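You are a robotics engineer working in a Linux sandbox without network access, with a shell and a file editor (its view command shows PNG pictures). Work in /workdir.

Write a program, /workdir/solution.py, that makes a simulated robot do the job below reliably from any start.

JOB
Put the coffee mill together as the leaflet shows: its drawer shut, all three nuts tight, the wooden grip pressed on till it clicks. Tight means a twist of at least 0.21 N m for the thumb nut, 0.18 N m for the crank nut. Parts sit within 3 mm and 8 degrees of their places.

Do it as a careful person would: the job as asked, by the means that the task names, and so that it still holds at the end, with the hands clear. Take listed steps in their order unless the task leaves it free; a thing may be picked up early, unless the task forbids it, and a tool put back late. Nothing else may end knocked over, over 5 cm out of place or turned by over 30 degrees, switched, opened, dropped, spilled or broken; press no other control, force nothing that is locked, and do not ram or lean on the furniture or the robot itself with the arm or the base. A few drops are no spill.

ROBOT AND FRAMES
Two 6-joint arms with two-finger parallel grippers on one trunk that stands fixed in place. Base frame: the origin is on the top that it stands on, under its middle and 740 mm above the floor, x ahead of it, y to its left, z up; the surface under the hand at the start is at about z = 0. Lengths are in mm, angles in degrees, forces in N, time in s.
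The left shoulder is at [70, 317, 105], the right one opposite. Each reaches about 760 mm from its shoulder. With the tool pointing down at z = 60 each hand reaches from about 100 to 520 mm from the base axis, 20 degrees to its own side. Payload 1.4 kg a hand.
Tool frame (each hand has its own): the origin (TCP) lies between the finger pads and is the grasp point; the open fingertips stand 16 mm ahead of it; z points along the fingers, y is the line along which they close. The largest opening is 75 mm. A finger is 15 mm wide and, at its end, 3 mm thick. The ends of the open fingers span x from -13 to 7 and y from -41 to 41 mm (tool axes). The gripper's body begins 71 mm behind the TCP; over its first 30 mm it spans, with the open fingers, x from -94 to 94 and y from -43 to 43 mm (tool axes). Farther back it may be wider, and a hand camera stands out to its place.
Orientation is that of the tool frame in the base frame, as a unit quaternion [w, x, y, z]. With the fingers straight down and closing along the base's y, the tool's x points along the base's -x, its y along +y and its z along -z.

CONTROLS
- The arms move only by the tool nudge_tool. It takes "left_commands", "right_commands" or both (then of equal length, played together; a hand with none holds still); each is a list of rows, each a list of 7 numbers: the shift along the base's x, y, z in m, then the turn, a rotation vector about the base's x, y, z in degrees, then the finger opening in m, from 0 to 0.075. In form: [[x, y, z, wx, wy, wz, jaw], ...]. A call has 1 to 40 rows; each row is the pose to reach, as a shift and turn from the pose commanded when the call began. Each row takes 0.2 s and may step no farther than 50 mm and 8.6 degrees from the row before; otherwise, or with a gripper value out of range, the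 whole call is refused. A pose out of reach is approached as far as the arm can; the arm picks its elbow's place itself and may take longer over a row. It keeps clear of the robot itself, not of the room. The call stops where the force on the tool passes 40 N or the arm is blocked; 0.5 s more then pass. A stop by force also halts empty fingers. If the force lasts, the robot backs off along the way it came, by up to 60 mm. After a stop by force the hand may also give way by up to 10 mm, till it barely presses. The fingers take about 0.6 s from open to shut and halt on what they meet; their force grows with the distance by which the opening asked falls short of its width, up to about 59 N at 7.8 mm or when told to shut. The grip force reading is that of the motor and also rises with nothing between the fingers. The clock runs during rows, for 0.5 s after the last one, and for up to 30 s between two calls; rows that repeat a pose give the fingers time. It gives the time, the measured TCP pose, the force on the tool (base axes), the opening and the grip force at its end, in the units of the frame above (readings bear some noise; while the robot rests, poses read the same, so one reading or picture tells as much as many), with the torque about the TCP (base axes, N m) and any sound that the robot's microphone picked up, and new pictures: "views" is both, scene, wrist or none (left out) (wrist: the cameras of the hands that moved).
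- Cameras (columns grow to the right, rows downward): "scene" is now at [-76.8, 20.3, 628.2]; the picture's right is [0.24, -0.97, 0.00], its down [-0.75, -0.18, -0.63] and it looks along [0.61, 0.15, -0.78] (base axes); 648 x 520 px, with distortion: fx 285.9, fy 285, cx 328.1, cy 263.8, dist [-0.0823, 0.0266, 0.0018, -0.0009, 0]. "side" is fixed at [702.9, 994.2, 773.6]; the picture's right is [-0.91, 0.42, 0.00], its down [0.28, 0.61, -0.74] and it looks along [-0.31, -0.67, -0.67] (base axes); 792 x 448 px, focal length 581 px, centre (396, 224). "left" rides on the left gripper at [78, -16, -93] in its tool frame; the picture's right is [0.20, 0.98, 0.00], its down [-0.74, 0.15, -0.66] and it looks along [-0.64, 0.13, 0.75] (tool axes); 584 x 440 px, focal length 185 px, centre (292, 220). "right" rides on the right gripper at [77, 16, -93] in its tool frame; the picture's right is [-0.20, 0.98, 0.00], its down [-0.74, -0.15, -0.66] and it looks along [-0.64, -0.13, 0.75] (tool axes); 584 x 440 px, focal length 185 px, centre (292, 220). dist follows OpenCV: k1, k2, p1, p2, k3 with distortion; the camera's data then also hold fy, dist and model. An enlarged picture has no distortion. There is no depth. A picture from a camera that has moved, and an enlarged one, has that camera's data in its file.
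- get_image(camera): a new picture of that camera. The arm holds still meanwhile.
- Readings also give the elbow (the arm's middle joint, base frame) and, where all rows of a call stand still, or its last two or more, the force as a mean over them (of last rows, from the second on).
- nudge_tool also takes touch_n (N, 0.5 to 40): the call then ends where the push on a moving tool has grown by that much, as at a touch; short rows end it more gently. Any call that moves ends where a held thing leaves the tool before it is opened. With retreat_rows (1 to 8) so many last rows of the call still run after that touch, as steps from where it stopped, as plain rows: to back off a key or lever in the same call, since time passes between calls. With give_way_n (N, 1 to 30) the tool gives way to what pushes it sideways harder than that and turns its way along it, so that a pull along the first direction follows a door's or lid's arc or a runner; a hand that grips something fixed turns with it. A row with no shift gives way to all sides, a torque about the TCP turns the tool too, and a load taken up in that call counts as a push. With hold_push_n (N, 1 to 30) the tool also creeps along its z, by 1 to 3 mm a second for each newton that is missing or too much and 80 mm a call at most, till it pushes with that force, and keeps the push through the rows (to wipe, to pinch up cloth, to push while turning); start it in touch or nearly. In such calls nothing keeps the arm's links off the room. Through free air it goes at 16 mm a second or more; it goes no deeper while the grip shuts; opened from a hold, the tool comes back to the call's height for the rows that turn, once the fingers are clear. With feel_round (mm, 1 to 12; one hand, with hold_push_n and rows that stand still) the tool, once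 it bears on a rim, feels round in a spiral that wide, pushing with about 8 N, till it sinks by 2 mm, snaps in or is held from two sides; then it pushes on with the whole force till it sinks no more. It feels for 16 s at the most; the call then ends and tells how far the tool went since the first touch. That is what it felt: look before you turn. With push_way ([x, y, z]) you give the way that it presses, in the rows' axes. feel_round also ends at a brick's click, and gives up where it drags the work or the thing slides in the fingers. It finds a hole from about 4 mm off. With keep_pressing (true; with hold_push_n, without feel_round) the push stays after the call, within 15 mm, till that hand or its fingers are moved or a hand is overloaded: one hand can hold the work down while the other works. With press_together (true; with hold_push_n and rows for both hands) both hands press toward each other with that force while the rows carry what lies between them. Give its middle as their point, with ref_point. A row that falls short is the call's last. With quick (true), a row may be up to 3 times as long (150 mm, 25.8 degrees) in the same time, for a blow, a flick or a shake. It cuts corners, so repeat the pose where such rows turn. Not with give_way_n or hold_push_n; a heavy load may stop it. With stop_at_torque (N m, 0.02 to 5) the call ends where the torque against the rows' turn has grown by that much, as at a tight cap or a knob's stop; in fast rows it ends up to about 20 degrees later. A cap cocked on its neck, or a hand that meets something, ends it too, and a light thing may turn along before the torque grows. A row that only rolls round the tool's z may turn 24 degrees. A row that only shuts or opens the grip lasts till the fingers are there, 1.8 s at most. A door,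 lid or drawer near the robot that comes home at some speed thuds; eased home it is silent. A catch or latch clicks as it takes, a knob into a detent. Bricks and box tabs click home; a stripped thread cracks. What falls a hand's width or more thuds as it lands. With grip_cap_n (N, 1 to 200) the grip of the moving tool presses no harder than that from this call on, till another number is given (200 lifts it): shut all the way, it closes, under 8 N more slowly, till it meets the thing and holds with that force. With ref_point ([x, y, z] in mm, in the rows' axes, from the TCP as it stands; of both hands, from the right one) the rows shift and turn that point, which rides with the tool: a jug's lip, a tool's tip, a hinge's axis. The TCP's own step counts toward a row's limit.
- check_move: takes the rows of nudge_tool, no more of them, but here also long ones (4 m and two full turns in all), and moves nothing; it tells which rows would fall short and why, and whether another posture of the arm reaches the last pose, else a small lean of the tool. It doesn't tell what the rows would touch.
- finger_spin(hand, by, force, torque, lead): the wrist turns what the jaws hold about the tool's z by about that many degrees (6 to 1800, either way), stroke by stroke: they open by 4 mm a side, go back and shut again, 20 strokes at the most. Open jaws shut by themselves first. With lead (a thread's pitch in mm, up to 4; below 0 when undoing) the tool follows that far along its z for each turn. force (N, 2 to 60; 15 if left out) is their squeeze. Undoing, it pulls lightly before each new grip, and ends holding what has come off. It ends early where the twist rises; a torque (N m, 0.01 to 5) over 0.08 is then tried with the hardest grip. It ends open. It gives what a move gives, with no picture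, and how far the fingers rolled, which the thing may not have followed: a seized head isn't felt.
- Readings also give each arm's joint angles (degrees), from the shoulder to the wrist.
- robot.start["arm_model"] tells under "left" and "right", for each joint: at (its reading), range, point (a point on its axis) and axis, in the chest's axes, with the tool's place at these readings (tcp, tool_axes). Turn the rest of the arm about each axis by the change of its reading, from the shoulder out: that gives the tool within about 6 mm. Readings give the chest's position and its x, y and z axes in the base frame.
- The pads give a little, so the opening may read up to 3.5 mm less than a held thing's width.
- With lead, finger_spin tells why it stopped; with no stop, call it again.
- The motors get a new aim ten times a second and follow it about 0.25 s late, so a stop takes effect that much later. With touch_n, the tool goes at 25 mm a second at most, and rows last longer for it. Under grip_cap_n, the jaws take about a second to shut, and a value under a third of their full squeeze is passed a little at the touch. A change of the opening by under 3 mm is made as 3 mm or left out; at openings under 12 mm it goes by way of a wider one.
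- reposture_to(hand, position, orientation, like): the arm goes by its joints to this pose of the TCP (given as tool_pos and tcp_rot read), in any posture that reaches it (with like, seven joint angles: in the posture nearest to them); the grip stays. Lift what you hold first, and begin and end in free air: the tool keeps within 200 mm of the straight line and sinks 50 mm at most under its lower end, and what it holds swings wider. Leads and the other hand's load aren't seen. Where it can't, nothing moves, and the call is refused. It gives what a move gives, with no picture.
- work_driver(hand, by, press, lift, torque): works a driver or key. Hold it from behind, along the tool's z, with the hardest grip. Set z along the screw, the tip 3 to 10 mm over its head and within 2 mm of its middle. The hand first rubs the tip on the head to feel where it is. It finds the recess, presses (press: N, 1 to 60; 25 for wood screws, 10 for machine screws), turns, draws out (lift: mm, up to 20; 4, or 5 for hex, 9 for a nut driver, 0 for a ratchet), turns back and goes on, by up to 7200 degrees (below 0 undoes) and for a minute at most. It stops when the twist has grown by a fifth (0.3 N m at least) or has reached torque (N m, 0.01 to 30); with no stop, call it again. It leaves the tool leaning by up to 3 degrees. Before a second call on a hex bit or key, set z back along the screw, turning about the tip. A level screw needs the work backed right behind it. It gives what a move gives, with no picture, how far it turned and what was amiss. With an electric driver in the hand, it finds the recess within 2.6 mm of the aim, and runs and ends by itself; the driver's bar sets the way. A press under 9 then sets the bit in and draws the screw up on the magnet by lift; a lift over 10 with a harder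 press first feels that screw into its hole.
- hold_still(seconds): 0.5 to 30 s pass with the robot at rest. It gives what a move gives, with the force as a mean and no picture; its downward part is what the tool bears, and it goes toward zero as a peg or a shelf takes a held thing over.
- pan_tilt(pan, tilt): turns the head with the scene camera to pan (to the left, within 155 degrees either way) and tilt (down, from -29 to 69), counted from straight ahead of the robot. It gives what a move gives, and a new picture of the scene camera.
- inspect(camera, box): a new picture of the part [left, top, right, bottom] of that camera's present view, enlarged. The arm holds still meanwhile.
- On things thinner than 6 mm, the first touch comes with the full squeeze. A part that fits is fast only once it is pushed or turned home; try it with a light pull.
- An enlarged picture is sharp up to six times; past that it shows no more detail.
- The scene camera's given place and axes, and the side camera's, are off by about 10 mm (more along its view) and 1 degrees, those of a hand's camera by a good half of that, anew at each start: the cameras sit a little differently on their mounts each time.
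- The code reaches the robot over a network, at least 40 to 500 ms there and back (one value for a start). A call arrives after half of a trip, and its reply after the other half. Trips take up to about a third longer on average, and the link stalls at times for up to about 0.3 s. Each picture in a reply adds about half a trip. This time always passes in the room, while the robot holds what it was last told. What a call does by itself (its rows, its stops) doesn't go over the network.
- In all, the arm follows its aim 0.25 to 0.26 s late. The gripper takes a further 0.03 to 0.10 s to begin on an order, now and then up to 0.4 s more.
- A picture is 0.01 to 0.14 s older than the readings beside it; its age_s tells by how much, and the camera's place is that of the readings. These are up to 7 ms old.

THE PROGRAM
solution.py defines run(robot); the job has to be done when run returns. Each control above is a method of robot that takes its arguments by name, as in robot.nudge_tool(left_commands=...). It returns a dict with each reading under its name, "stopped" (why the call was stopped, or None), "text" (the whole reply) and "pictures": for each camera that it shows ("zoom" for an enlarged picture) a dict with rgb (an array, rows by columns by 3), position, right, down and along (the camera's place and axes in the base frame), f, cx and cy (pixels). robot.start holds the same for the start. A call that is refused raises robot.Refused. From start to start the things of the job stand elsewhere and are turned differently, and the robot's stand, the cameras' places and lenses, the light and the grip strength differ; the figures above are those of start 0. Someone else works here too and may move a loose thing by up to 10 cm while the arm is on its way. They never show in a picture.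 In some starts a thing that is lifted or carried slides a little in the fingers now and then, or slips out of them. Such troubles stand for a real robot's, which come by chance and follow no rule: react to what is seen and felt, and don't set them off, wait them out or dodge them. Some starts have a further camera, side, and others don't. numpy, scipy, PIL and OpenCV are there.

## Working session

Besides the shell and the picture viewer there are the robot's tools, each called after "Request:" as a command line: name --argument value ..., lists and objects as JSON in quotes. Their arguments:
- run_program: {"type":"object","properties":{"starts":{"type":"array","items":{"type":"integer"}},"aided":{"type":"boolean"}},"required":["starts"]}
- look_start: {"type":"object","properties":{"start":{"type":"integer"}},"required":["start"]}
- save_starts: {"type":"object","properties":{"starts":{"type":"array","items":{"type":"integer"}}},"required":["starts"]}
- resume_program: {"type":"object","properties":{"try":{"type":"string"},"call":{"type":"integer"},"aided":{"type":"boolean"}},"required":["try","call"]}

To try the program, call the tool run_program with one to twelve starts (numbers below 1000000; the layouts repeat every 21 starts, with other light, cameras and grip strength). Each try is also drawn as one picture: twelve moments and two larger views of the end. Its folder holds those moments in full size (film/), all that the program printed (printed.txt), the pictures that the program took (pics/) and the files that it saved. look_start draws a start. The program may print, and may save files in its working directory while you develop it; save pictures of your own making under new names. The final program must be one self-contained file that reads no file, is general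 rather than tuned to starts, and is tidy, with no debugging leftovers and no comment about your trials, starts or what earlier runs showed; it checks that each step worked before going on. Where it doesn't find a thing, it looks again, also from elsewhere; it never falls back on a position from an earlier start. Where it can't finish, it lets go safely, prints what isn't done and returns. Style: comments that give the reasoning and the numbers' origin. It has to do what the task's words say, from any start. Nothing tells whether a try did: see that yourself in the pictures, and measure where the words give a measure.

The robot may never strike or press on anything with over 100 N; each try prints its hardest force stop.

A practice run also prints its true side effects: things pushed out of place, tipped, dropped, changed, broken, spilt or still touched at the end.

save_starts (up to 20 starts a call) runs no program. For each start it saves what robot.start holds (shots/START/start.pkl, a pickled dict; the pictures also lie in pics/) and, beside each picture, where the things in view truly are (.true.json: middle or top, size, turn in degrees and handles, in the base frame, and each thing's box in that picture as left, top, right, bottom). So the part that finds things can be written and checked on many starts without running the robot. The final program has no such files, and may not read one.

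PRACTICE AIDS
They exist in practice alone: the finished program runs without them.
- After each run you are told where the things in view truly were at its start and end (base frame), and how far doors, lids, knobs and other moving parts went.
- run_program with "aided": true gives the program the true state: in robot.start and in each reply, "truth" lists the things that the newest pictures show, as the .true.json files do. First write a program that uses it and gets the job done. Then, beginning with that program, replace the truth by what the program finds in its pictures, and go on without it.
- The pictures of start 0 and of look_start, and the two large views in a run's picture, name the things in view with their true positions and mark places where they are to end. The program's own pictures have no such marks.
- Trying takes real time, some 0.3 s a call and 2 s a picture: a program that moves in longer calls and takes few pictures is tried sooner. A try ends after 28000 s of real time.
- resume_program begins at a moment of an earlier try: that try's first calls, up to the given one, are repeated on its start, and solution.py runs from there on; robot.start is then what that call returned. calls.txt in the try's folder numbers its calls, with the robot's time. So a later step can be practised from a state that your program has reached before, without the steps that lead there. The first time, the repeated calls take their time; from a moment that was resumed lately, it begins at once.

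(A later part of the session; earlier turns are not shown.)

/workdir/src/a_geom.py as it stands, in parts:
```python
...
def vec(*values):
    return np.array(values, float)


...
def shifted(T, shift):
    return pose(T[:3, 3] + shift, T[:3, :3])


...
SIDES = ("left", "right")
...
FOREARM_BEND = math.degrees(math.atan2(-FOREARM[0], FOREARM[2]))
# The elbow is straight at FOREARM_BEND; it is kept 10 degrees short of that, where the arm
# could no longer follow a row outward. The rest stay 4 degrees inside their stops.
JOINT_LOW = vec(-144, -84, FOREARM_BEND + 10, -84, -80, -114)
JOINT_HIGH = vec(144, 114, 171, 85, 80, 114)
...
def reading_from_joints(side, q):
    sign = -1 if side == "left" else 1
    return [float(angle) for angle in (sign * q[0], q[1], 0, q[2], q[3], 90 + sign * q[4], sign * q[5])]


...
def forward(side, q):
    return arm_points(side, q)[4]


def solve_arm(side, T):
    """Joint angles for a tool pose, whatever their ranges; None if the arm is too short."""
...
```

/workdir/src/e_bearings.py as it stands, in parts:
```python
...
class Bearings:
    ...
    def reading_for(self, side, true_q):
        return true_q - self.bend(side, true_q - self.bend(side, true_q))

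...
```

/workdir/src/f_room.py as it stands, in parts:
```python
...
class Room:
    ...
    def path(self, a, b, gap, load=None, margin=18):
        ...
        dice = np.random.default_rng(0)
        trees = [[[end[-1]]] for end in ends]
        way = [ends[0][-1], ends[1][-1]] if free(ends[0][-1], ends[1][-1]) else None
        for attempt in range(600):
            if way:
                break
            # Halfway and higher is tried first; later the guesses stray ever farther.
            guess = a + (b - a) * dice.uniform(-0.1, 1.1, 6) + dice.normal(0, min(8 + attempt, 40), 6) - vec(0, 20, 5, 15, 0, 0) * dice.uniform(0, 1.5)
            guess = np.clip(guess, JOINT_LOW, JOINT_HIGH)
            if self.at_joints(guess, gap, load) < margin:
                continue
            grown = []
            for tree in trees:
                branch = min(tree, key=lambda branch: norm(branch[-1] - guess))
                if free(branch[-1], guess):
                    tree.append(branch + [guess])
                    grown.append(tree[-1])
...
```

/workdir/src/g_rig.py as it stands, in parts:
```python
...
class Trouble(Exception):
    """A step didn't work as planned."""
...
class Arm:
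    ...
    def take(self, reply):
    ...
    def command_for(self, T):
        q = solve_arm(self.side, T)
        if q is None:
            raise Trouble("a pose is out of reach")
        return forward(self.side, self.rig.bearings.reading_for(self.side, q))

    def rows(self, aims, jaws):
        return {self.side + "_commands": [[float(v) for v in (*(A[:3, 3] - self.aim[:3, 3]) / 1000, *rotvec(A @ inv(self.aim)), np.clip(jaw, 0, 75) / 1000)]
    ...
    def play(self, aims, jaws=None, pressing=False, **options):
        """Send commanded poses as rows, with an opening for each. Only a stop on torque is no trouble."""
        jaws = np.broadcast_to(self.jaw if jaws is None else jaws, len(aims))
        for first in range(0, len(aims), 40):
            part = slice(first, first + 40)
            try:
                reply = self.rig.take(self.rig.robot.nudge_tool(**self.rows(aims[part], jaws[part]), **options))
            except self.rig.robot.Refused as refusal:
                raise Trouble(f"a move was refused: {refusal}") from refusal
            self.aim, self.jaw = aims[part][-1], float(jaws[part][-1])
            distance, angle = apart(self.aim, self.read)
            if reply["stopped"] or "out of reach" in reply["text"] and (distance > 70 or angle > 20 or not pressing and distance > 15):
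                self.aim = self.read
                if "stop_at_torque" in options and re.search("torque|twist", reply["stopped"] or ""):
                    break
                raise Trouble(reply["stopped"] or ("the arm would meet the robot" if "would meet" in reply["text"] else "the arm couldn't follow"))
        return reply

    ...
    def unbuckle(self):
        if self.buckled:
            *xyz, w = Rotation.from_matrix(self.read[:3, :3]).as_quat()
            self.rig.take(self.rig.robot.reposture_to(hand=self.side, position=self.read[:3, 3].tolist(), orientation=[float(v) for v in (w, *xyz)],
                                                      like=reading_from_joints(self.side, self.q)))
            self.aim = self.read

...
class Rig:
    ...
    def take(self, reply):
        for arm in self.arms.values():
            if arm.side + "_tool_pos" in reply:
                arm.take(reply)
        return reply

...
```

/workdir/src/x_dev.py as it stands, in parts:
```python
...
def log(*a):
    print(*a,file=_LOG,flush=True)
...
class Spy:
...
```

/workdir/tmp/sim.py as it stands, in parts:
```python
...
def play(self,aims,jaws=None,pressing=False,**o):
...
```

```bash
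cd /workdir && cat src/m_mill.py | sed -n 261,500p; cat tmp/r.py
```

```text
            self.under_way = way
            self.screw(nut, way, helper)
        finally:
            arm.trim()
            arm.grip(way.grasp.width + 10)
            arm.line(middle(), speed=200)
            self.rise(arm, 24)
            if helper and helper.jaw == 0:
                self.leave_crank(helper, 34)
        nut.seat[2, 3] = FITTINGS[kind].seat
        self.check_seat(nut, arm)

    def fasten_thumb_nut(self, stud):
        self.fasten(THUMB_NUT, lambda: self.thumb_nut_ways(self.bearings.case(), stud), stud)

    def turn_crank_till(self, suits, before):
        """Swing the crank, unless it points a way that suits already."""
        if not suits(self.crank):
            nearest = sorted(self.crank + np.arange(-165, 181, 15), key=lambda crank: abs(crank - self.crank))
            # A way suits only with 15 degrees to spare, since the swing isn't exact.
            goals = list(itertools.islice((crank for crank in nearest if suits(crank) and suits(crank + 15 * np.sign(crank - self.crank))), 1))
            if goals:
                self.swing_crank([goals[0] + 7 * np.sign(goals[0] - self.crank)], before)

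    def fasten_crank_nut(self):
        def find_ways(crank=None):
            return self.crank_nut_ways(self.bearings.case(), self.crank if crank is None else crank)

        self.sight_crank("scene")
        if not any(arm.held for arm in self.arms.values()):
            self.turn_crank_till(lambda crank: any(way.extra >= 60 for way in find_ways(crank)), CRANK_NUT)
        self.fasten(CRANK_NUT, find_ways)
        self.set_crank(seat_of(CRANK, self.crank))

    def fit_grip(self):
        """The soft wrist can't press it on, so the jaws squeeze it down against the crank's underside."""
        self.sight_crank("scene")
        if not self.seated(GRIP):
            if not any(arm.held for arm in self.arms.values()):
                self.turn_crank_till(lambda crank: self.grip_ways(self.bearings.case(), crank), GRIP)
            arm = self.arms[self.put_on(GRIP, lambda: self.grip_ways(self.bearings.case(), self.crank)).side]
            self.rise(arm, 30)
        way = best(self.crank_grasp_ways(self.bearings.case(), self.crank, SQUEEZES, None))
        if way is None:
            raise Trouble("no hand can press the grip on")
        self.begin(way)
        arm = self.reach_crank(way)
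        try:
            clicked = "click" in arm.play([arm.aim] * 5, 0)["text"]
            height = arm.gap
        finally:
            self.leave_crank(arm, 75)
        if not clicked and abs(height - way.grasp.width + 1) > 1.5:
            raise Trouble("the grip doesn't click home")
        self.the(GRIP).seat = seat_of(GRIP, self.crank)

    def insert_drawer(self):
        """Its back end is set on the plinth's ledge, which is level with the opening's floor, and pushed in."""
        if self.seated(DRAWER):
            return
        way = self.fetch(DRAWER, lambda: self.drawer_ways(self.bearings.case()))
        arm = self.arms[way.side]

        def tool(aside, out, up):
            return self.bearings.case() @ DRAWER_SEAT @ pose((aside, -out, up)) @ inv(arm.hold)

        self.travel(arm, tool(0, 104, 30))
        arm.trim()
        self.check_hold(arm)
        if not self.find_case(arm.side):
            self.find_case("scene")
        # It may hang a little askew in the fingers, so the ledge is felt for.
        arm.line(tool(0, 104, 6), speed=40)
        self.sink(arm, tool(0, 104, -2))
        ledge = arm.held.T[2, 3] - DRAWER_SEAT[2, 3]
        # The opening leaves 2.8 mm on either side, and 4.6 above.
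        for aside, up in ((0, 2), (2.5, 2), (-2.5, 2), (0, 4.5), (0, -0.5), (5, 2), (-5, 2)):
            up += ledge
            arm.line(tool(aside, 104, up + 2), tool(aside, 104, up), speed=40, rest=1)
            self.settle(arm, tool(aside, 104, up), 0.9, 2)
            for out in (90, 82, way.extra):
                T = tool(aside, out, up if out > 80 else max(up / 2, 0))
                arm.line(T, speed=35, rest=1)
                if abs((T - arm.T)[:3, 3] @ self.bearings.case()[:3, 1]) > 4.5:
                    break
            else:
                self.check_grip(arm)
                # More than half out, it tips over the plinth's edge till its back end meets the opening's top.
                self.let_go(arm, turned(DRAWER_SEAT @ pose((0, -way.extra, 0)), 4.5 * (way.extra > 50) * X, vec(0, -79.7, 14)))
                arm.line(backed_off(arm.aimed, 35), speed=70, rest=1)
                arm.trim()
                return
            arm.line(tool(aside, 104, up + 1), speed=40)
        self.rise(arm, 30)
        raise Trouble("the drawer doesn't go in")

    def sight_drawer(self, *names):
        """Measure how far it stands out, with the first of these cameras that sees both it and the case."""
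        drawer = self.the(DRAWER)
        for name in filter(self.find_case, names):
            for out in (4, 18):
                fit = self.sight_seated(drawer, name, (2, out, 1.2), (2, 0.3, 1.5))
                if fit:
                    drawer.seat = inv(self.bearings.case()) @ fit.T
                    return True
        return False

    @property
    def drawer_out(self):
        return (DRAWER_SEAT - self.the(DRAWER).seat)[1, 3]

    def shut_drawer(self):
        drawer = self.the(DRAWER)
        way = best(self.shutting_ways(self.bearings.case(), self.drawer_out))
        if way is None:
            raise Trouble("no hand can shut the drawer")
        for _ in range(4):
            if way.blockers:
                self.clear(way)
                way.blockers = Judge(self).in_the_way(way.balls)[0]
        arm, grasp = self.begin(way), way.grasp
        # Shut fingers come down 5 mm before the knob.
        at_knob = pose((0, 0 if grasp.width else -5, 0)) @ grasp.tool
        self.travel(arm, backed_off(drawer.T @ at_knob, 35), grasp.opening)
        self.sight_drawer(arm.side, "scene")
        T, out = pose(apply(drawer.T, at_knob[:3, 3]), (self.bearings.case() @ at_knob)[:3, :3]), self.drawer_out
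        self.come_in(arm, T, backed_off(T, 18))
        # It is lifted level first. 3 mm past its place takes up the joints' friction and doesn't yet move the case.
        level, near, home = (self.bearings.case() @ DRAWER_SEAT @ pose((0, -left, 1)) @ grasp.tool for left in (out, min(out, 6), -3))
        try:
            # A hard grip would wedge it in its opening, and push the case away.
            if grasp.width:
                self.close_on(arm, grasp, "drawer's knob", grip_cap_n=14)
            arm.line(level, near, speed=40)
            arm.line(home, speed=15, rest=2)
            drawer.seat = DRAWER_SEAT
        finally:
            arm.grip(grasp.opening, grip_cap_n=200)
            arm.line(backed_off(shifted(arm.T, -3 * self.bearings.case()[:3, 1]), 35), speed=60, rest=1)
        # Unseen, it counts as shut only if it was nearly so before this push.
        if self.drawer_out > 1.8 if self.sight_drawer(arm.side, "scene") else out > 5:
            raise Trouble("the drawer isn't home")

    def check_drawer(self):
        self.park()
        if self.sight_drawer("scene") and self.drawer_out > 2.2:
            self.shut_drawer()

    def point_crank(self):
        """The leaflet shows it over the right-hand thumb nut."""
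        self.sight_crank("scene")
        self.swing_crank([0], None)

    def recover(self):
        """After a trouble: take fresh readings, and give up for lost what has left the fingers."""
        for arm in self.arms.values():
            arm.trim()
            arm.play([arm.aim])
            if arm.held and arm.gap < arm.grasp.width - 4.5:
                self.things.remove(arm.held)
                arm.held = None

    def insist(self, step, *arguments):
        """Try a step up to six times. A way that went wrong is liked less after that."""
        troubles = bars = 0
        while True:
            self.under_way = None
            try:
                if troubles:
                    self.recover()
                if step != self.survey:
                    self.check_things()
                while True:
                    try:
                        return step(*arguments)
                    except Barred as bar:
                        self.troubled(bar)
                        bars += 1
                        if bars > 60:
                            raise
            except Exception as trouble:        # a fit or a plan may also fail numerically, and work from the next picture
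                print(f"Trouble: {trouble}")
                self.troubled(trouble)
                troubles += 1
                if troubles == 6:
                    raise
                if self.under_way:
                    self.shunned.append((self.under_way.side, self.under_way.tool, math.inf if self.under_way.tight and "meet" in str(trouble) else 6))

    def troubled(self, trouble):
        pass

    def steps(self):
        # A slide isn't exact, so its goal has to suit with something to spare.
        def roomy(C):
            return self.suits_mill(C, 70)

        def suits_both(C):
            return self.suits_drawer(C) and roomy(C)

        return [("find the parts", self.survey),
                ("make way for the drawer", self.place_case, suits_both, self.suits_drawer),
                ("put the drawer in", self.insert_drawer),
                ("shut the drawer", self.shut_drawer),
                ("bring the case within reach", self.place_case, roomy, self.suits_mill),
                *((f"put the {kind.name} on", self.fit, kind) for kind in (BURR, SPINDLE, WASHER, CONE, SLEEVE, HOPPER)),
                ("tighten the first thumb nut", self.fasten_thumb_nut, -STUD_OUT),
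                ("tighten the second thumb nut", self.fasten_thumb_nut, STUD_OUT),
                *((f"put the {kind.name} on", self.fit, kind) for kind in (COVER, GRIND_RING, LOCK_RING)),
                ("put the crank arm on", self.fit_crank),
                ("tighten the crank nut", self.fasten_crank_nut),
                ("press the wooden grip on", self.fit_grip),
                ("see that the drawer is still shut", self.check_drawer),
                ("point the crank as the leaflet shows", self.point_crank)]

    def stand_clear(self):
        """Put down whatever is held, and draw both hands back."""
        for arm in self.arms.values():
            try:
                self.recover()
                if arm.held:
                    self.put_away(arm)
                self.park(arm)
            except Exception as trouble:
                print(f"The {arm.side} hand couldn't be cleared: {trouble}")


def run(robot):
    mill = Mill(robot)
    steps = mill.steps()
    try:
        while steps:
            mill.insist(*steps[0][1:])
            print("Done:", steps.pop(0)[0])
    except Exception:
        print("Not done:", "; ".join(step[0] for step in steps))
    mill.stand_clear()

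def run(robot):
    b=load_state('/workdir/runs/034_start48/state_5.pkl',Spy(robot)); drive(b,5,6)
```

```bash
cd /workdir && cat > tmp/e1.py <<'EOF'
from tmp.ed import *
sub('a_geom','''# The elbow is straight at FOREARM_BEND; it is kept 10 degrees short of that, where the arm
# could no longer follow a row outward. The rest stay 4 degrees inside their stops.
JOINT_LOW = vec(-144, -84, FOREARM_BEND + 10, -84, -80, -114)''','''# The elbow is straight at FOREARM_BEND. It is kept 15 degrees short of that, which leaves 4 mm
# of reach for corrections. The rest stay 4 degrees inside their stops.
JOINT_LOW = vec(-144, -84, FOREARM_BEND + 15, -84, -80, -114)''')
sub('g_rig','''        q = solve_arm(self.side, T)
        if q is None:
            raise Trouble("a pose is out of reach")
        return forward(self.side, self.rig.bearings.reading_for(self.side, q))
''','''        q = solve_arm(self.side, T)
        q = None if q is None else self.rig.bearings.reading_for(self.side, q)
        if q is None or q[2] < FOREARM_BEND + 7:
            raise Trouble("a pose is out of reach")
        return forward(self.side, q)
''')
sub('f_room','''            guess = np.clip(guess, JOINT_LOW, JOINT_HIGH)''','''            guess = np.clip(guess, JOINT_LOW + vec(0, 0, 15, 0, 0, 0), JOINT_HIGH)''')
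EOF
./py tmp/e1.py; grep -n "twist\|buckled" tmp/sim.py; cat src/x_dev.py | sed -n 1,129p | cut -c1-220
```

```text
53:    self.twist=0.05


# ---- development only ----
import pickle, os, traceback
np.set_printoptions(precision=1,suppress=True,linewidth=220)
_LOG=open('log.txt','a')
_CALLS=open('replies.txt','a')
def log(*a):
    print(*a,file=_LOG,flush=True)
def truth_things(t):
    t=t['things'] if isinstance(t,dict) else t
    out={}
    for x in t: out[x['name']+('2' if x['name'] in out else '')]=x
    return out
TRUTH={}; _T0=time.time()
class Spy:
    def __init__(s,robot):
        s._r=robot; s.start=robot.start; s.Refused=robot.Refused; s.n=0; s.calls=0; s.clock=0; s.truth=robot.start.get('truth'); s.last=robot.start
        if s.truth: TRUTH.update(truth_things(s.truth))
    def __getattr__(s,name):
        f=getattr(s._r,name)
        def call(**k):
            r=f(**k); s.calls+=1; s.clock=r.get('clock',s.clock)
            if 'left_tool_pos' in r: s.last=r
            if r.get('truth'): s.truth=r['truth']; TRUTH.update(truth_things(s.truth))
            extra=[l for l in r['text'].split('\n') if not l.startswith(('left_','right_','chest','clock','head pan','truth'))] if name not in('inspect','get_image') else []
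            side='left' if 'left_commands' in k else 'right' if 'right_commands' in k else None
            print('#%d %.1f [%.0f] %s'%(s.calls,s.clock,time.time()-_T0,name),[len(v) if isinstance(v,list) else v for v in k.values()],[l[:400] for l in extra],
                  side and name!='check_move' and (side,r[side+'_tool_pos'],r[side+'_force'],r[side+'_finger_gap'],r[side+'_grasp_force'],r[side+'_joint angles']),file=_CALLS,flush=True)
            if r.get('stopped') or name!='check_move' and any(w in r['text'] for w in ('sound','heard','click','thud','crack','reach')): log('   !! #%d %.0fs %s'%(s.calls,s.clock,name),r.get('stopped'),[e[:200] for e in 
            return r
        return call
_look=Rig.look
def _look2(self,name,points=None,around=0.0):
    v=_look(self,name,points,around); s=self.robot; v.n=s.n
    d=dict(f=v.f,cx=v.centre[0]+.5,cy=v.centre[1]+.5,camera=v.camera,name=name,given=v.given,x=self.bearings.x.copy(),P=self.bearings.P.astype(np.float32),mounts=self.bearings.mounts,truth=s.truth,call=s.calls,
           q={k:a.q for k,a in self.arms.items()},gap={k:a.gap for k,a in self.arms.items()},T={k:a.T for k,a in self.arms.items()},
           things=[(t.kind.name,t.T) for t in getattr(self,'things',[])],
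           png=cv2.imencode('.jpg',v.rgb[...,::-1],[cv2.IMWRITE_JPEG_QUALITY,97])[1])
    pickle.dump(d,open('v%03d.pkl'%s.n,'wb')); s.n+=1
    return v
Rig.look=_look2
NAMES={'mill case':(CASE,(0,8)),'grounds drawer':(DRAWER,(0,-33.5)),'outer burr':(BURR,(0,0)),'steel spindle':(SPINDLE,(0,0)),'thrust washer':(WASHER,(0,0)),'cone burr':(CONE,(0,0)),'spindle sleeve':(SLEEVE,(0,0)),'red h
def true_pose(n,t=None):
    t=t or TRUTH[n]; k,off=NAMES[n]
    return flat(*t['centre'][:2],t['yaw'],t['foot_top_z'][0])@pose((*off,0))
def truth_of(b,thing):
    """the true pose of a thing in the true case's frame, from the newest picture"""
    c=[(norm(vec(*x['centre'])-thing.middle),x) for x in b.robot.truth or [] if x['name'] in NAMES and NAMES[x['name']][0] is thing.kind]
    if not c or 'mill case' not in TRUTH: return ''
    x=min(c,key=lambda c:c[0])[1]; T=inv(true_pose('mill case'))@true_pose(x['name'],x)
    return 'TRUE %s yaw %.0f tilt %s'%(T[:3,3],yaw_of(T),x['tilt'])
def _d(x):
    if isinstance(x,Thing): return x.kind.name
    if isinstance(x,Kind): return x.name
    if isinstance(x,Arm): return x.side
    if isinstance(x,Way): return 'way(%s lean %.0f w%.0f score %.0f extra %s blk %s)'%(x.side,math.degrees(math.acos(np.clip(-x.grasp.tool[2,2],-1,1))),x.grasp.width,x.score,x.extra if np.isscalar(x.extra) else '',[t.kin
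    if isinstance(x,Fit): return 'fit(%.2f n%d s%.1f %s)'%(x.cover,x.count,x.strain,x.step)
    if isinstance(x,np.ndarray) and x.size==3: return str(x)
    if isinstance(x,tuple): return ' '.join(map(_d,x)).strip()
    if isinstance(x,(str,bool,type(None))): return str(x)
    if isinstance(x,(int,float)): return '%.1f'%x
    return ''
def _at(b): return '#%d %.0fs'%(b.robot.calls,b.robot.clock)
def _after(cls,name):
    f=getattr(cls,name)
    def w(self,*a,**k):
        r=f(self,*a,**k); t=next((x for x in a if isinstance(x,Thing)),None) or next((x.held for x in a if isinstance(x,Arm)),None)
        log('      %s v%d #%d'%(name,self.robot.n-1,self.robot.calls),_d(a),'=>',_d(r),truth_of(self,t) if t and name in('sight_seated','sight_tilt') else ''); return r
    setattr(cls,name,w)
def _before(cls,name):
    f=getattr(cls,name)
    def w(self,*a,**k):
        log('  >',name,_at(self),'cpu %.0f'%time.process_time(),_d(a)); return f(self,*a,**k)
    setattr(cls,name,w)
for _n in ('sight_case','sight_fingers','sight_loose','sight_seated','sight_held','sight_tilt','sight_spindle'): _after(Bench,_n)
for _n in ('take_thing','put_down','rake','slide_case','clear','put_away','find_all','confirm','forget','reach_crank','screw','swing_crank','feel_in'): _before(Mill,_n)
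_adopt=Survey.adopt
def _adopt2(self,t):
    _adopt(self,t); log('      FOUND',t.kind.name,t.middle,'%.0f'%yaw_of(t.T),'v%d'%(self.robot.n-1))
Survey.adopt=_adopt2
_sink=Hands.sink
def _sink2(self,arm,T,*a,**k):
    C=inv(self.bearings.case()); H=arm.hold if arm.held else np.eye(4); p0=(C@arm.T@H)[:3,3]; r=_sink(self,arm,T,*a,**k)
    log('        sink #%d'%self.robot.calls,r,p0,'->',(C@arm.T@H)[:3,3],'short %.1f'%(arm.T[2,3]-T[2,3]),'F',self.robot.last[arm.side+'_force']); return r
Hands.sink=_sink2
def _stroked(self,nut,arm,helper,tight,angle):
    k=self.k=getattr(self,'k',0)+1 if nut.turned>130 else 0
    if self.robot.truth and (tight or k%6==2): self.robot.get_image(camera='scene')
    log('        stroke',k,_at(self),'twist %.2f gap %.1f turned %.2f %s %.0f'%(self.robot.last[arm.side+'_torque'][2],arm.gap,nut.turned/360,'TIGHT' if tight else '',angle),'lag',(arm.aimed-arm.T)[:3,3],'%.1f'%rotvec(ar
Mill.stroked=_stroked
def _troubled(self,t):
    log('  TROUBLE',_at(self),t,[f.name for f in traceback.extract_tb(t.__traceback__)][1:])
    if not isinstance(t,Trouble): log('CRASH',traceback.format_exc())
Mill.troubled=_troubled
def _shared():
    g=globals(); out={n:v for n,v in g.items() if isinstance(v,(Kind,type)) and n[0]!='_'}
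    for k,gs in GRASPS.items(): out.update({'%s/%d'%(k.name,i):x for i,x in enumerate(gs+SHIFTS.get(k,[]))})
    return out
def dump(b,tag):
    b.take(b.robot.hold_still(seconds=0.5)); ids={id(v):n for n,v in _shared().items()}; ids[id(b.robot)]='robot'
    class P(pickle.Pickler):
        def persistent_id(s,o): return ids.get(id(o))
    lenses=b.lenses; b.lenses={n:{k:(v if k!='rgb' else np.broadcast_to(np.uint8(0),v.shape[:2]+(0,))) for k,v in l.items()} for n,l in lenses.items()}
    P(open('state_%s.pkl'%tag,'wb')).dump((b,TRUTH,b.robot.calls,b.robot.n)); b.lenses=lenses
def load_state(f,robot):
    sh=_shared(); sh['robot']=robot
    class U(pickle.Unpickler):
        def persistent_load(s,n): return sh[n]
    b,t,robot.calls,robot.n=U(open(f,'rb')).load(); TRUTH.update(t)
    b.__dict__.setdefault('refuted',[])
    for x in b.things: x.__dict__.setdefault('faint',False)
    return b
def report(b):
    if not b.robot.truth: return
    b.robot.get_image(camera='scene')
    for t in b.things:
        if t.seat is not None: log('END',t.kind.name,truth_of(b,t))
def drive(b,first=0,last=99):
    steps=b.steps()
    try:
        for k,step in list(enumerate(steps))[first:last]:
            log('STEP',k,step[0],_at(b),'cpu %.0f'%time.process_time(),'real %.0f'%(time.time()-_T0)); b.insist(*step[1:]); dump(b,k+1); log('   state',k+1,'call',b.robot.calls)
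        log('ALL DONE',_at(b))
    except Trouble as e: log('FAILED',_at(b),e); print('FAILED',e)
    except Exception: log('CRASH',_at(b),traceback.format_exc()); print('CRASH'); return
    b.stand_clear(); report(b); import resource; log('FINISHED',_at(b),'rss',resource.getrusage(resource.RUSAGE_SELF).ru_maxrss//1024,'cpu %.0f'%time.process_time(),'real %.0f'%(time.time()-_T0))
def run(robot):
    drive(Mill(Spy(robot)))
```

```bash
cd /workdir && grep -n "^#22[3-9]\|^#23[0-5]" runs/034_start48/replies.txt | cut -c1-400; sed -n 228,240p runs/034_start48/calls.txt | cut -c1-150
```

```text
223:#223 331.6 [462] nudge_tool [4] ["left joints allow a turn about the tool's z of: [110.0, -120.0]"] ('left', [446.5, 132.5, 54.8], [-5.2, 0.8, -1.6], 41.8, 0.0)
224:#224 334.3 [465] nudge_tool [10] ["left joints allow a turn about the tool's z of: [130.0, -100.0]"] ('left', [692.8, 120.7, 64.7], [-5.7, 1.6, -0.8], 50.8, 0.0)
225:#225 334.3 [465] inspect ['left', 4] [] None
226:#226 336.8 [467] nudge_tool [7] ["left joints allow a turn about the tool's z of: [10.0, -100.0]"] ('left', [706.0, 121.1, 24.0], [-12.7, 4.1, -0.6], 50.8, 0.1)
227:#227 338.5 [469] nudge_tool [2] ["left joints allow a turn about the tool's z of: [10.0, -100.0]"] ('left', [706.6, 121.4, 24.8], [-3.2, 0.8, -0.6], 35.3, 59.8)
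228:#228 340.4 [471] nudge_tool [6] ["left joints allow a turn about the tool's z of: [10.0, -100.0]"] ('left', [695.2, 121.6, 51.4], [11.2, -3.0, -1.1], 35.3, 59.9)
229:#229 340.4 [471] inspect ['left', 4] [] None
230:#230 347.7 [478] nudge_tool [32] ["left joints allow a turn about the tool's z of: [60.0, -180.0]"] ('left', [399.7, -108.4, 168.7], [17.7, -7.7, 10.8], 35.3, 60.1)
231:#231 347.7 [479] inspect ['left', 4] [] None
232:#232 347.7 [481] inspect ['left', 4] [] None
233:#233 347.7 [482] inspect ['left', 4] [] None
234:#234 353.1 [486] nudge_tool [17] ["left joints allow a turn about the tool's z of: [0.0, 0.0]", 'stops so far: 1', 'stopped in row 17 (left hand): the arm was blocked; the commanded pose is now the measured one'] ('left', [396.4, -111.3, 158.3], [-0.6, 0.1, -1.4], 35.3, 59.9)
235:#235 354.1 [487] nudge_tool [2] ["left joints allow a turn about the tool's z of: [0.0, 0.0]", 'stops so far: 1'] ('left', [396.6, -111.2, 158.6], [-1.5, 0.8, -4.0], 35.3, 59.3)
228 340.4 s nudge_tool
229 340.4 s inspect
230 347.7 s nudge_tool
231 347.8 s inspect
232 348.2 s inspect
233 348.5 s inspect
234 353.1 s nudge_tool
235 354.1 s nudge_tool
236 354.9 s nudge_tool
237 355.6 s nudge_tool
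238 355.7 s inspect
239 363.6 s nudge_tool
240 364.4 s nudge_tool
```

```bash
cd /workdir && sed -i 's/    self.twist=0.05/    self.buckled=False/' tmp/sim.py && cat > tmp/r.py <<'EOF'

def run(robot):
    s=Spy(robot); log('start',robot.start.get('left_joint angles'),list(robot.start.keys()))
    r=s.hold_still(seconds=0.5); log(r['left_joint angles'],r['left_tool_pos'])
    rig=Rig.__new__(Rig); rig.robot=s; rig.arms={side:Arm(side,rig) for side in SIDES}; rig.take(r)
    arm=rig.arms['left']; arm.jaw=0; log('buckled',arm.buckled,arm.q)
    arm.unbuckle(); log('after',arm.buckled,arm.q,s.last['left_joint angles'],s.last['left_tool_pos'],s.last['left_finger_gap'],s.last['text'][-400:])
    arm.play([shifted(arm.aim,20*Z)]*2); log(s.last['left_joint angles'],s.last['left_tool_pos'],s.last['left_finger_gap'])
EOF
./mk tmp/r.py
```

```text
(no output)
```

Request:
resume_program --try "034_start48" --call 230 --aided true

```text
start 48: the program ran to its end; ended at 349 s after 2 calls; force stops 0; side effects: mill ring burr is still touched; picture: runs/036_start48/film.png
truly, at the start (base frame, mm): mill case middle [428.0, -22.0, 55.0], turned 177.0 degrees; grounds drawer middle [463.0, 232.0, 22.0], turned 59.0 degrees; outer burr middle [742.0, 110.0, 11.0], turned 2.0 degrees; steel spindle middle [251.0, 39.0, 81.0], turned -151.0 degrees; thrust washer middle [238.0, -110.0, 4.0], turned -134.0 degrees; cone burr middle [154.0, 236.0, 11.0], turned 154.0 degrees; spindle sleeve middle [289.0, -101.0, 14.0], turned 100.0 degrees; red hopper middle [654.0, -111.0, 29.0], turned -157.0 degrees; hopper cover middle [581.0, 1.0, 8.0], turned 88.0 degrees; notched grind ring middle [283.0, 125.0, 6.0], turned -68.0 degrees; lock ring middle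 [70.0, -84.0, 4.0], turned -102.0 degrees; crank arm middle [614.0, 226.0, 14.0], turned -162.0 degrees; thumb nut middle [435.0, 104.0, 8.0], turned 13.0 degrees; thumb nut middle [307.0, 195.0, 8.0], turned 133.0 degrees; crank nut middle [568.0, 85.0, 10.0], turned 163.0 degrees; wooden crank grip middle [139.0, -51.0, 13.0], turned 65.0 degrees
truly, at the end (base frame, mm): mill case middle [336.0, -54.0, 55.0], turned 129.0 degrees; grounds drawer middle [349.0, -45.0, 36.0], turned 129.0 degrees; outer burr middle [334.0, -61.0, 131.0], turned -111.0 degrees; steel spindle middle [251.0, 39.0, 81.0], turned -151.0 degrees; thrust washer middle [238.0, -110.0, 4.0], turned -134.0 degrees; cone burr middle [154.0, 236.0, 11.0], turned 154.0 degrees; spindle sleeve middle [377.0, 151.0, 14.0], turned 130.0 degrees; red hopper middle [654.0, -111.0, 29.0], turned -157.0 degrees; hopper cover middle [581.0, 1.0, 8.0], turned 88.0 degrees; notched grind ring middle [283.0, 125.0, 6.0], turned -68.0 degrees; lock ring middle [70.0, -84.0, 4.0], turned -102.0 degrees; crank arm middle [614.0, 226.0, 14.0], turned -162.0 degrees; thumb nut middle [355.0, 319.0, 8.0], turned 44.0 degrees; thumb nut middle [307.0, 195.0, 8.0], turned 133.0 degrees; crank nut middle [568.0, 87.0, 10.0], turned 160.0 degrees; wooden crank grip middle [139.0, -51.0, 13.0], turned 65.0 degrees
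```

```bash
cd /workdir && cat runs/036_start48/log.txt | cut -c1-700
```

```text
start [37.8, 23.9, 0.0, 82.4, 54.1, 39.5, -59.2] ['stopped', 'text', 'clock', 'left_tool_pos', 'left_tcp_rot', 'left_force', 'left_torque', 'left_finger_gap', 'left_grasp_force', 'left_joint angles', 'left_elbow', 'right_tool_pos', 'right_tcp_rot', 'right_force', 'right_torque', 'right_finger_gap', 'right_grasp_force', 'right_joint angles', 'right_elbow', "left joints allow a turn about the tool's z of", 'chest position', 'chest axes', 'head pan, tilt', 'truth', 'pictures', 'arm_model']
[37.7, 23.9, 0.0, 82.3, 54.1, 39.5, -59.2] [334.8, -44.6, 131.1]
buckled False [-37.7  23.9  82.4  54.   50.5  59.1]
after False [-37.7  23.9  82.4  54.   50.5  59.1] [37.7, 23.9, 0.0, 82.3, 54.1, 39.5, -59.2] [334.8, -44.6, 131.1] 35.3 4, -0.051, 0.932, 0.058]
right_force: [0.3, -1.2, 0.3]
right_mean force: [-0.22, -0.43, -0.25]
right_torque: [0.02, -0.02, 0.03]
right_finger_gap: 74.9
right_grasp_force: 0.0
right_joint angles: [10.0, -38.1, 0.0, 103.1, 72.9, 88.4, 4.3]
right_elbow: [-81.0, -324.8, 313.0]
chest position: [-0.0, 0.2, 105.1]
chest axes: [[1.0, 0.0, 0.0], [0.0, 1.0, 0.0], [0.0, 0.0, 1.0]]
head pan, tilt: [0.9, 58.5]
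[37.7, 24.0, 0.0, 77.6, 58.4, 39.5, -59.2] [335.9, -45.3, 151.3] 35.3
```

```bash
cd /workdir && cat > tmp/r.py <<'EOF'

def run(robot):
    s=Spy(robot)
    r=s.hold_still(seconds=0.5); log(r['left_joint angles'],r['left_tool_pos'])
    rig=Rig.__new__(Rig); rig.robot=s; rig.arms={side:Arm(side,rig) for side in SIDES}; rig.take(r)
    arm=rig.arms['left']; arm.jaw=0
    def show(t): log(t,arm.buckled,arm.q,s.last['left_joint angles'],s.last['left_tool_pos'],s.last['left_finger_gap'],s.last['stopped'],[l for l in s.last['text'].split('\n') if not l.startswith(('left_','right_','chest','clock','head pan','truth'))])
    arm.buckled=True; arm.unbuckle(); show('noop')
    q0=arm.q.copy()
    def go(q1,n=30):
        q=arm.q.copy(); arm.play([forward('left',q+(q1-q)*k/n) for k in range(1,n+1)]+[forward('left',q1)]*2,pressing=True)
    go(vec(0,20,70,50,0,0)); show('up')
    go(vec(0,65,FOREARM_BEND+3,30,0,0)); show('straight')
    arm.play([shifted(arm.aim,8*X)]*3,pressing=True); show('beyond')
    arm.aim=arm.read
    arm.play([shifted(arm.aim,d*(-X+0.3*Z)) for d in (10,20,30,40,40)],pressing=True); show('back')
    if not arm.buckled:
        T=forward('left',vec(0,70,2,45,0,0)); *xyz,w=Rotation.from_matrix(T[:3,:3]).as_quat()
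        try: rig.take(s.reposture_to(hand='left',position=T[:3,3].tolist(),orientation=[float(v) for v in (w,*xyz)],like=reading_from_joints('left',vec(0,70,2,45,0,0)))); arm.aim=arm.read; show('forced')
        except Exception as e: log('refused',e)
    try: arm.unbuckle(); show('unbuckled')
    except Exception as e: log('refused',e)
EOF
./mk tmp/r.py
```

```text
(no output)
```

Request:
resume_program --try "034_start48" --call 230 --aided true

```text
start 48: the program ran to its end; ended at 367 s after 7 calls; force stops 0; side effects: mill ring burr is still touched; picture: runs/037_start48/film.png
truly, at the start (base frame, mm): mill case middle [428.0, -22.0, 55.0], turned 177.0 degrees; grounds drawer middle [463.0, 232.0, 22.0], turned 59.0 degrees; outer burr middle [742.0, 110.0, 11.0], turned 2.0 degrees; steel spindle middle [251.0, 39.0, 81.0], turned -151.0 degrees; thrust washer middle [238.0, -110.0, 4.0], turned -134.0 degrees; cone burr middle [154.0, 236.0, 11.0], turned 154.0 degrees; spindle sleeve middle [289.0, -101.0, 14.0], turned 100.0 degrees; red hopper middle [654.0, -111.0, 29.0], turned -157.0 degrees; hopper cover middle [581.0, 1.0, 8.0], turned 88.0 degrees; notched grind ring middle [283.0, 125.0, 6.0], turned -68.0 degrees; lock ring middle [70.0, -84.0, 4.0], turned -102.0 degrees; crank arm middle [614.0, 226.0, 14.0], turned -162.0 degrees; thumb nut middle [435.0, 104.0, 8.0], turned 13.0 degrees; thumb nut middle [307.0, 195.0, 8.0], turned 133.0 degrees; crank nut middle [568.0, 85.0, 10.0], turned 163.0 degrees; wooden crank grip middle [139.0, -51.0, 13.0], turned 65.0 degrees
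truly, at the end (base frame, mm): mill case middle [336.0, -54.0, 55.0], turned 129.0 degrees; grounds drawer middle [349.0, -45.0, 36.0], turned 129.0 degrees; outer burr middle [745.0, 296.0, 170.0], turned -2.0 degrees; steel spindle middle [251.0, 39.0, 81.0], turned -151.0 degrees; thrust washer middle [238.0, -110.0, 4.0], turned -134.0 degrees; cone burr middle [154.0, 236.0, 11.0], turned 154.0 degrees; spindle sleeve middle [377.0, 151.0, 14.0], turned 130.0 degrees; red hopper middle [654.0, -111.0, 29.0], turned -157.0 degrees; hopper cover middle [581.0, 1.0, 8.0], turned 88.0 degrees; notched grind ring middle [283.0, 125.0, 6.0], turned -68.0 degrees; lock ring middle [70.0, -84.0, 4.0], turned -102.0 degrees; crank arm middle [614.0, 226.0, 14.0], turned -162.0 degrees; thumb nut middle [355.0, 319.0, 8.0], turned 44.0 degrees; thumb nut middle [307.0, 195.0, 8.0], turned 133.0 degrees; crank nut middle [568.0, 87.0, 10.0], turned 160.0 degrees; wooden crank grip middle [139.0, -51.0, 13.0], turned 65.0 degrees
```

```bash
cd /workdir && cat runs/037_start48/log.txt | cut -c1-500
```

```text
[37.7, 23.9, 0.0, 82.3, 54.1, 39.5, -59.2] [334.8, -44.6, 131.1]
noop False [-37.7  24.   82.4  54.3  50.2  59.1] [37.7, 24.0, 0.0, 82.4, 54.3, 39.8, -59.2] [334.5, -43.4, 129.7] 35.3 None []
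up False [-0.2 20.  70.3 50.1 -0.   0.4] [0.2, 19.9, 0.0, 70.4, 50.1, 90.0, -0.4] [534.7, 298.7, 198.9] 35.3 None ["left joints allow a turn about the tool's z of: [120.0, -120.0]"]
straight False [-0.1 64.6 17.7 30.1 -0.1  0.2] [0.1, 64.4, 0.0, 18.0, 29.9, 90.0, -0.3] [758.6, 298.6, 179.1] 35.3 None ["left joints allow a turn about the tool's z of: [110.0, -120.0]"]
   !! #5 364s nudge_tool None ['left hand out of reach, approached as far as the arm can: row 1 (row 1: the arm is stretched; short by 7.0 mm and 0.0 degrees)', "left joints allow a turn about the tool's z of: [110.0, -120.0]"]
beyond False [-0.1 64.6 17.7 30.1 -0.1  0.2] [0.1, 64.4, 0.0, 18.0, 29.9, 90.0, -0.3] [758.6, 298.6, 179.1] 35.3 None ['left hand out of reach, approached as far as the arm can: row 1 (row 1: the arm is stretched; short by 7.0 mm and 0.0 degrees)', "left joints allow a turn about the tool's z of: [110.0, -120.0]"]
back False [-0.2 43.9 54.1 15.   0.1  0.3] [0.2, 43.8, 0.0, 54.2, 14.9, 90.0, -0.3] [718.0, 298.0, 186.5] 35.3 None ["left joints allow a turn about the tool's z of: [110.0, -120.0]"]
forced False [-0.  57.8 26.5 33.   0.1  0.2] [0.0, 57.8, 0.0, 26.4, 33.0, 89.9, -0.2] [734.6, 299.5, 180.7] 35.3 None []
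unbuckled False [-0.  57.8 26.5 33.   0.1  0.2] [0.0, 57.8, 0.0, 26.4, 33.0, 89.9, -0.2] [734.6, 299.5, 180.7] 35.3 None []
```

```bash
cd /workdir && cat > tmp/e1.py <<'EOF'
from tmp.ed import *
sub('g_rig','''            if reply["stopped"] or "out of reach" in reply["text"] and (distance > 70 or angle > 20 or not pressing and distance > 15):''',
'''            if reply["stopped"] or distance > 70 or "out of reach" in reply["text"] and (angle > 20 or not pressing and distance > 15):''')
EOF
./py tmp/e1.py; cat simall; time ./simall 0 1 2 3 4 5 6 7 8 9 10 11 12 13 14 15 16 17 18 19 2>&1 | cut -c1-200
```

```text
#!/bin/bash
cd /workdir; A=(); B=(); i=0; for k in "$@"; do if ((i%2)); then B+=($k); else A+=($k); fi; i=$((i+1)); done
./py tmp/sim.py "${A[@]}" "" > tmp/o1.txt 2>/dev/null & ./py tmp/sim.py "${B[@]}" "" > tmp/o2.txt 2>/dev/null; wait; cat tmp/o1.txt tmp/o2.txt | sort -n | cut -c1-200
Still running in the background as job /tmp/bash_jobs.1000/6946b7517ed8 (pid 9488).
```

```bash
cd /workdir && cat tmp/o1.txt tmp/o2.txt | cut -c1-200; ps aux | grep sim.py | head; tail -3 tmp/sim*.txt | cut -c1-160 | tail -80
```

```text
0 FAILED bring the case within reach there is no place for the case at which the hands can work sim 84 cpu 108 {'TROUBLE': 6}
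2 FAILED bring the case within reach there is no place for the case at which the hands can work sim 167 cpu 147 {'PUT DOWN': 3, 'TROUBLE': 6}
4 FAILED bring the case within reach there is no place for the case at which the hands can work sim 105 cpu 135 {'PUT DOWN': 1, 'TROUBLE': 6}
6 FAILED bring the case within reach there is no place for the case at which the hands can work sim 130 cpu 108 {'PUT DOWN': 2, 'TROUBLE': 6}
1 FAILED bring the case within reach there is no place for the case at which the hands can work sim 146 cpu 126 {'PUT DOWN': 1, 'SLIDE': 1, 'TROUBLE': 6}
3 FAILED bring the case within reach there is no place for the case at which the hands can work sim 143 cpu 139 {'PUT DOWN': 2, 'TROUBLE': 6}
5 FAILED bring the case within reach there is no place for the case at which the hands can work sim 138 cpu 114 {'PUT DOWN': 2, 'TROUBLE': 6}
7 FAILED bring the case within reach there is no place for the case at which the hands can work sim 114 cpu 102 {'PUT DOWN': 1, 'TROUBLE': 6}
agent     9620  0.0  0.0   4320  2668 ?        S    11:42   0:00 grep sim.pytail: option used in invalid context -- 3
```

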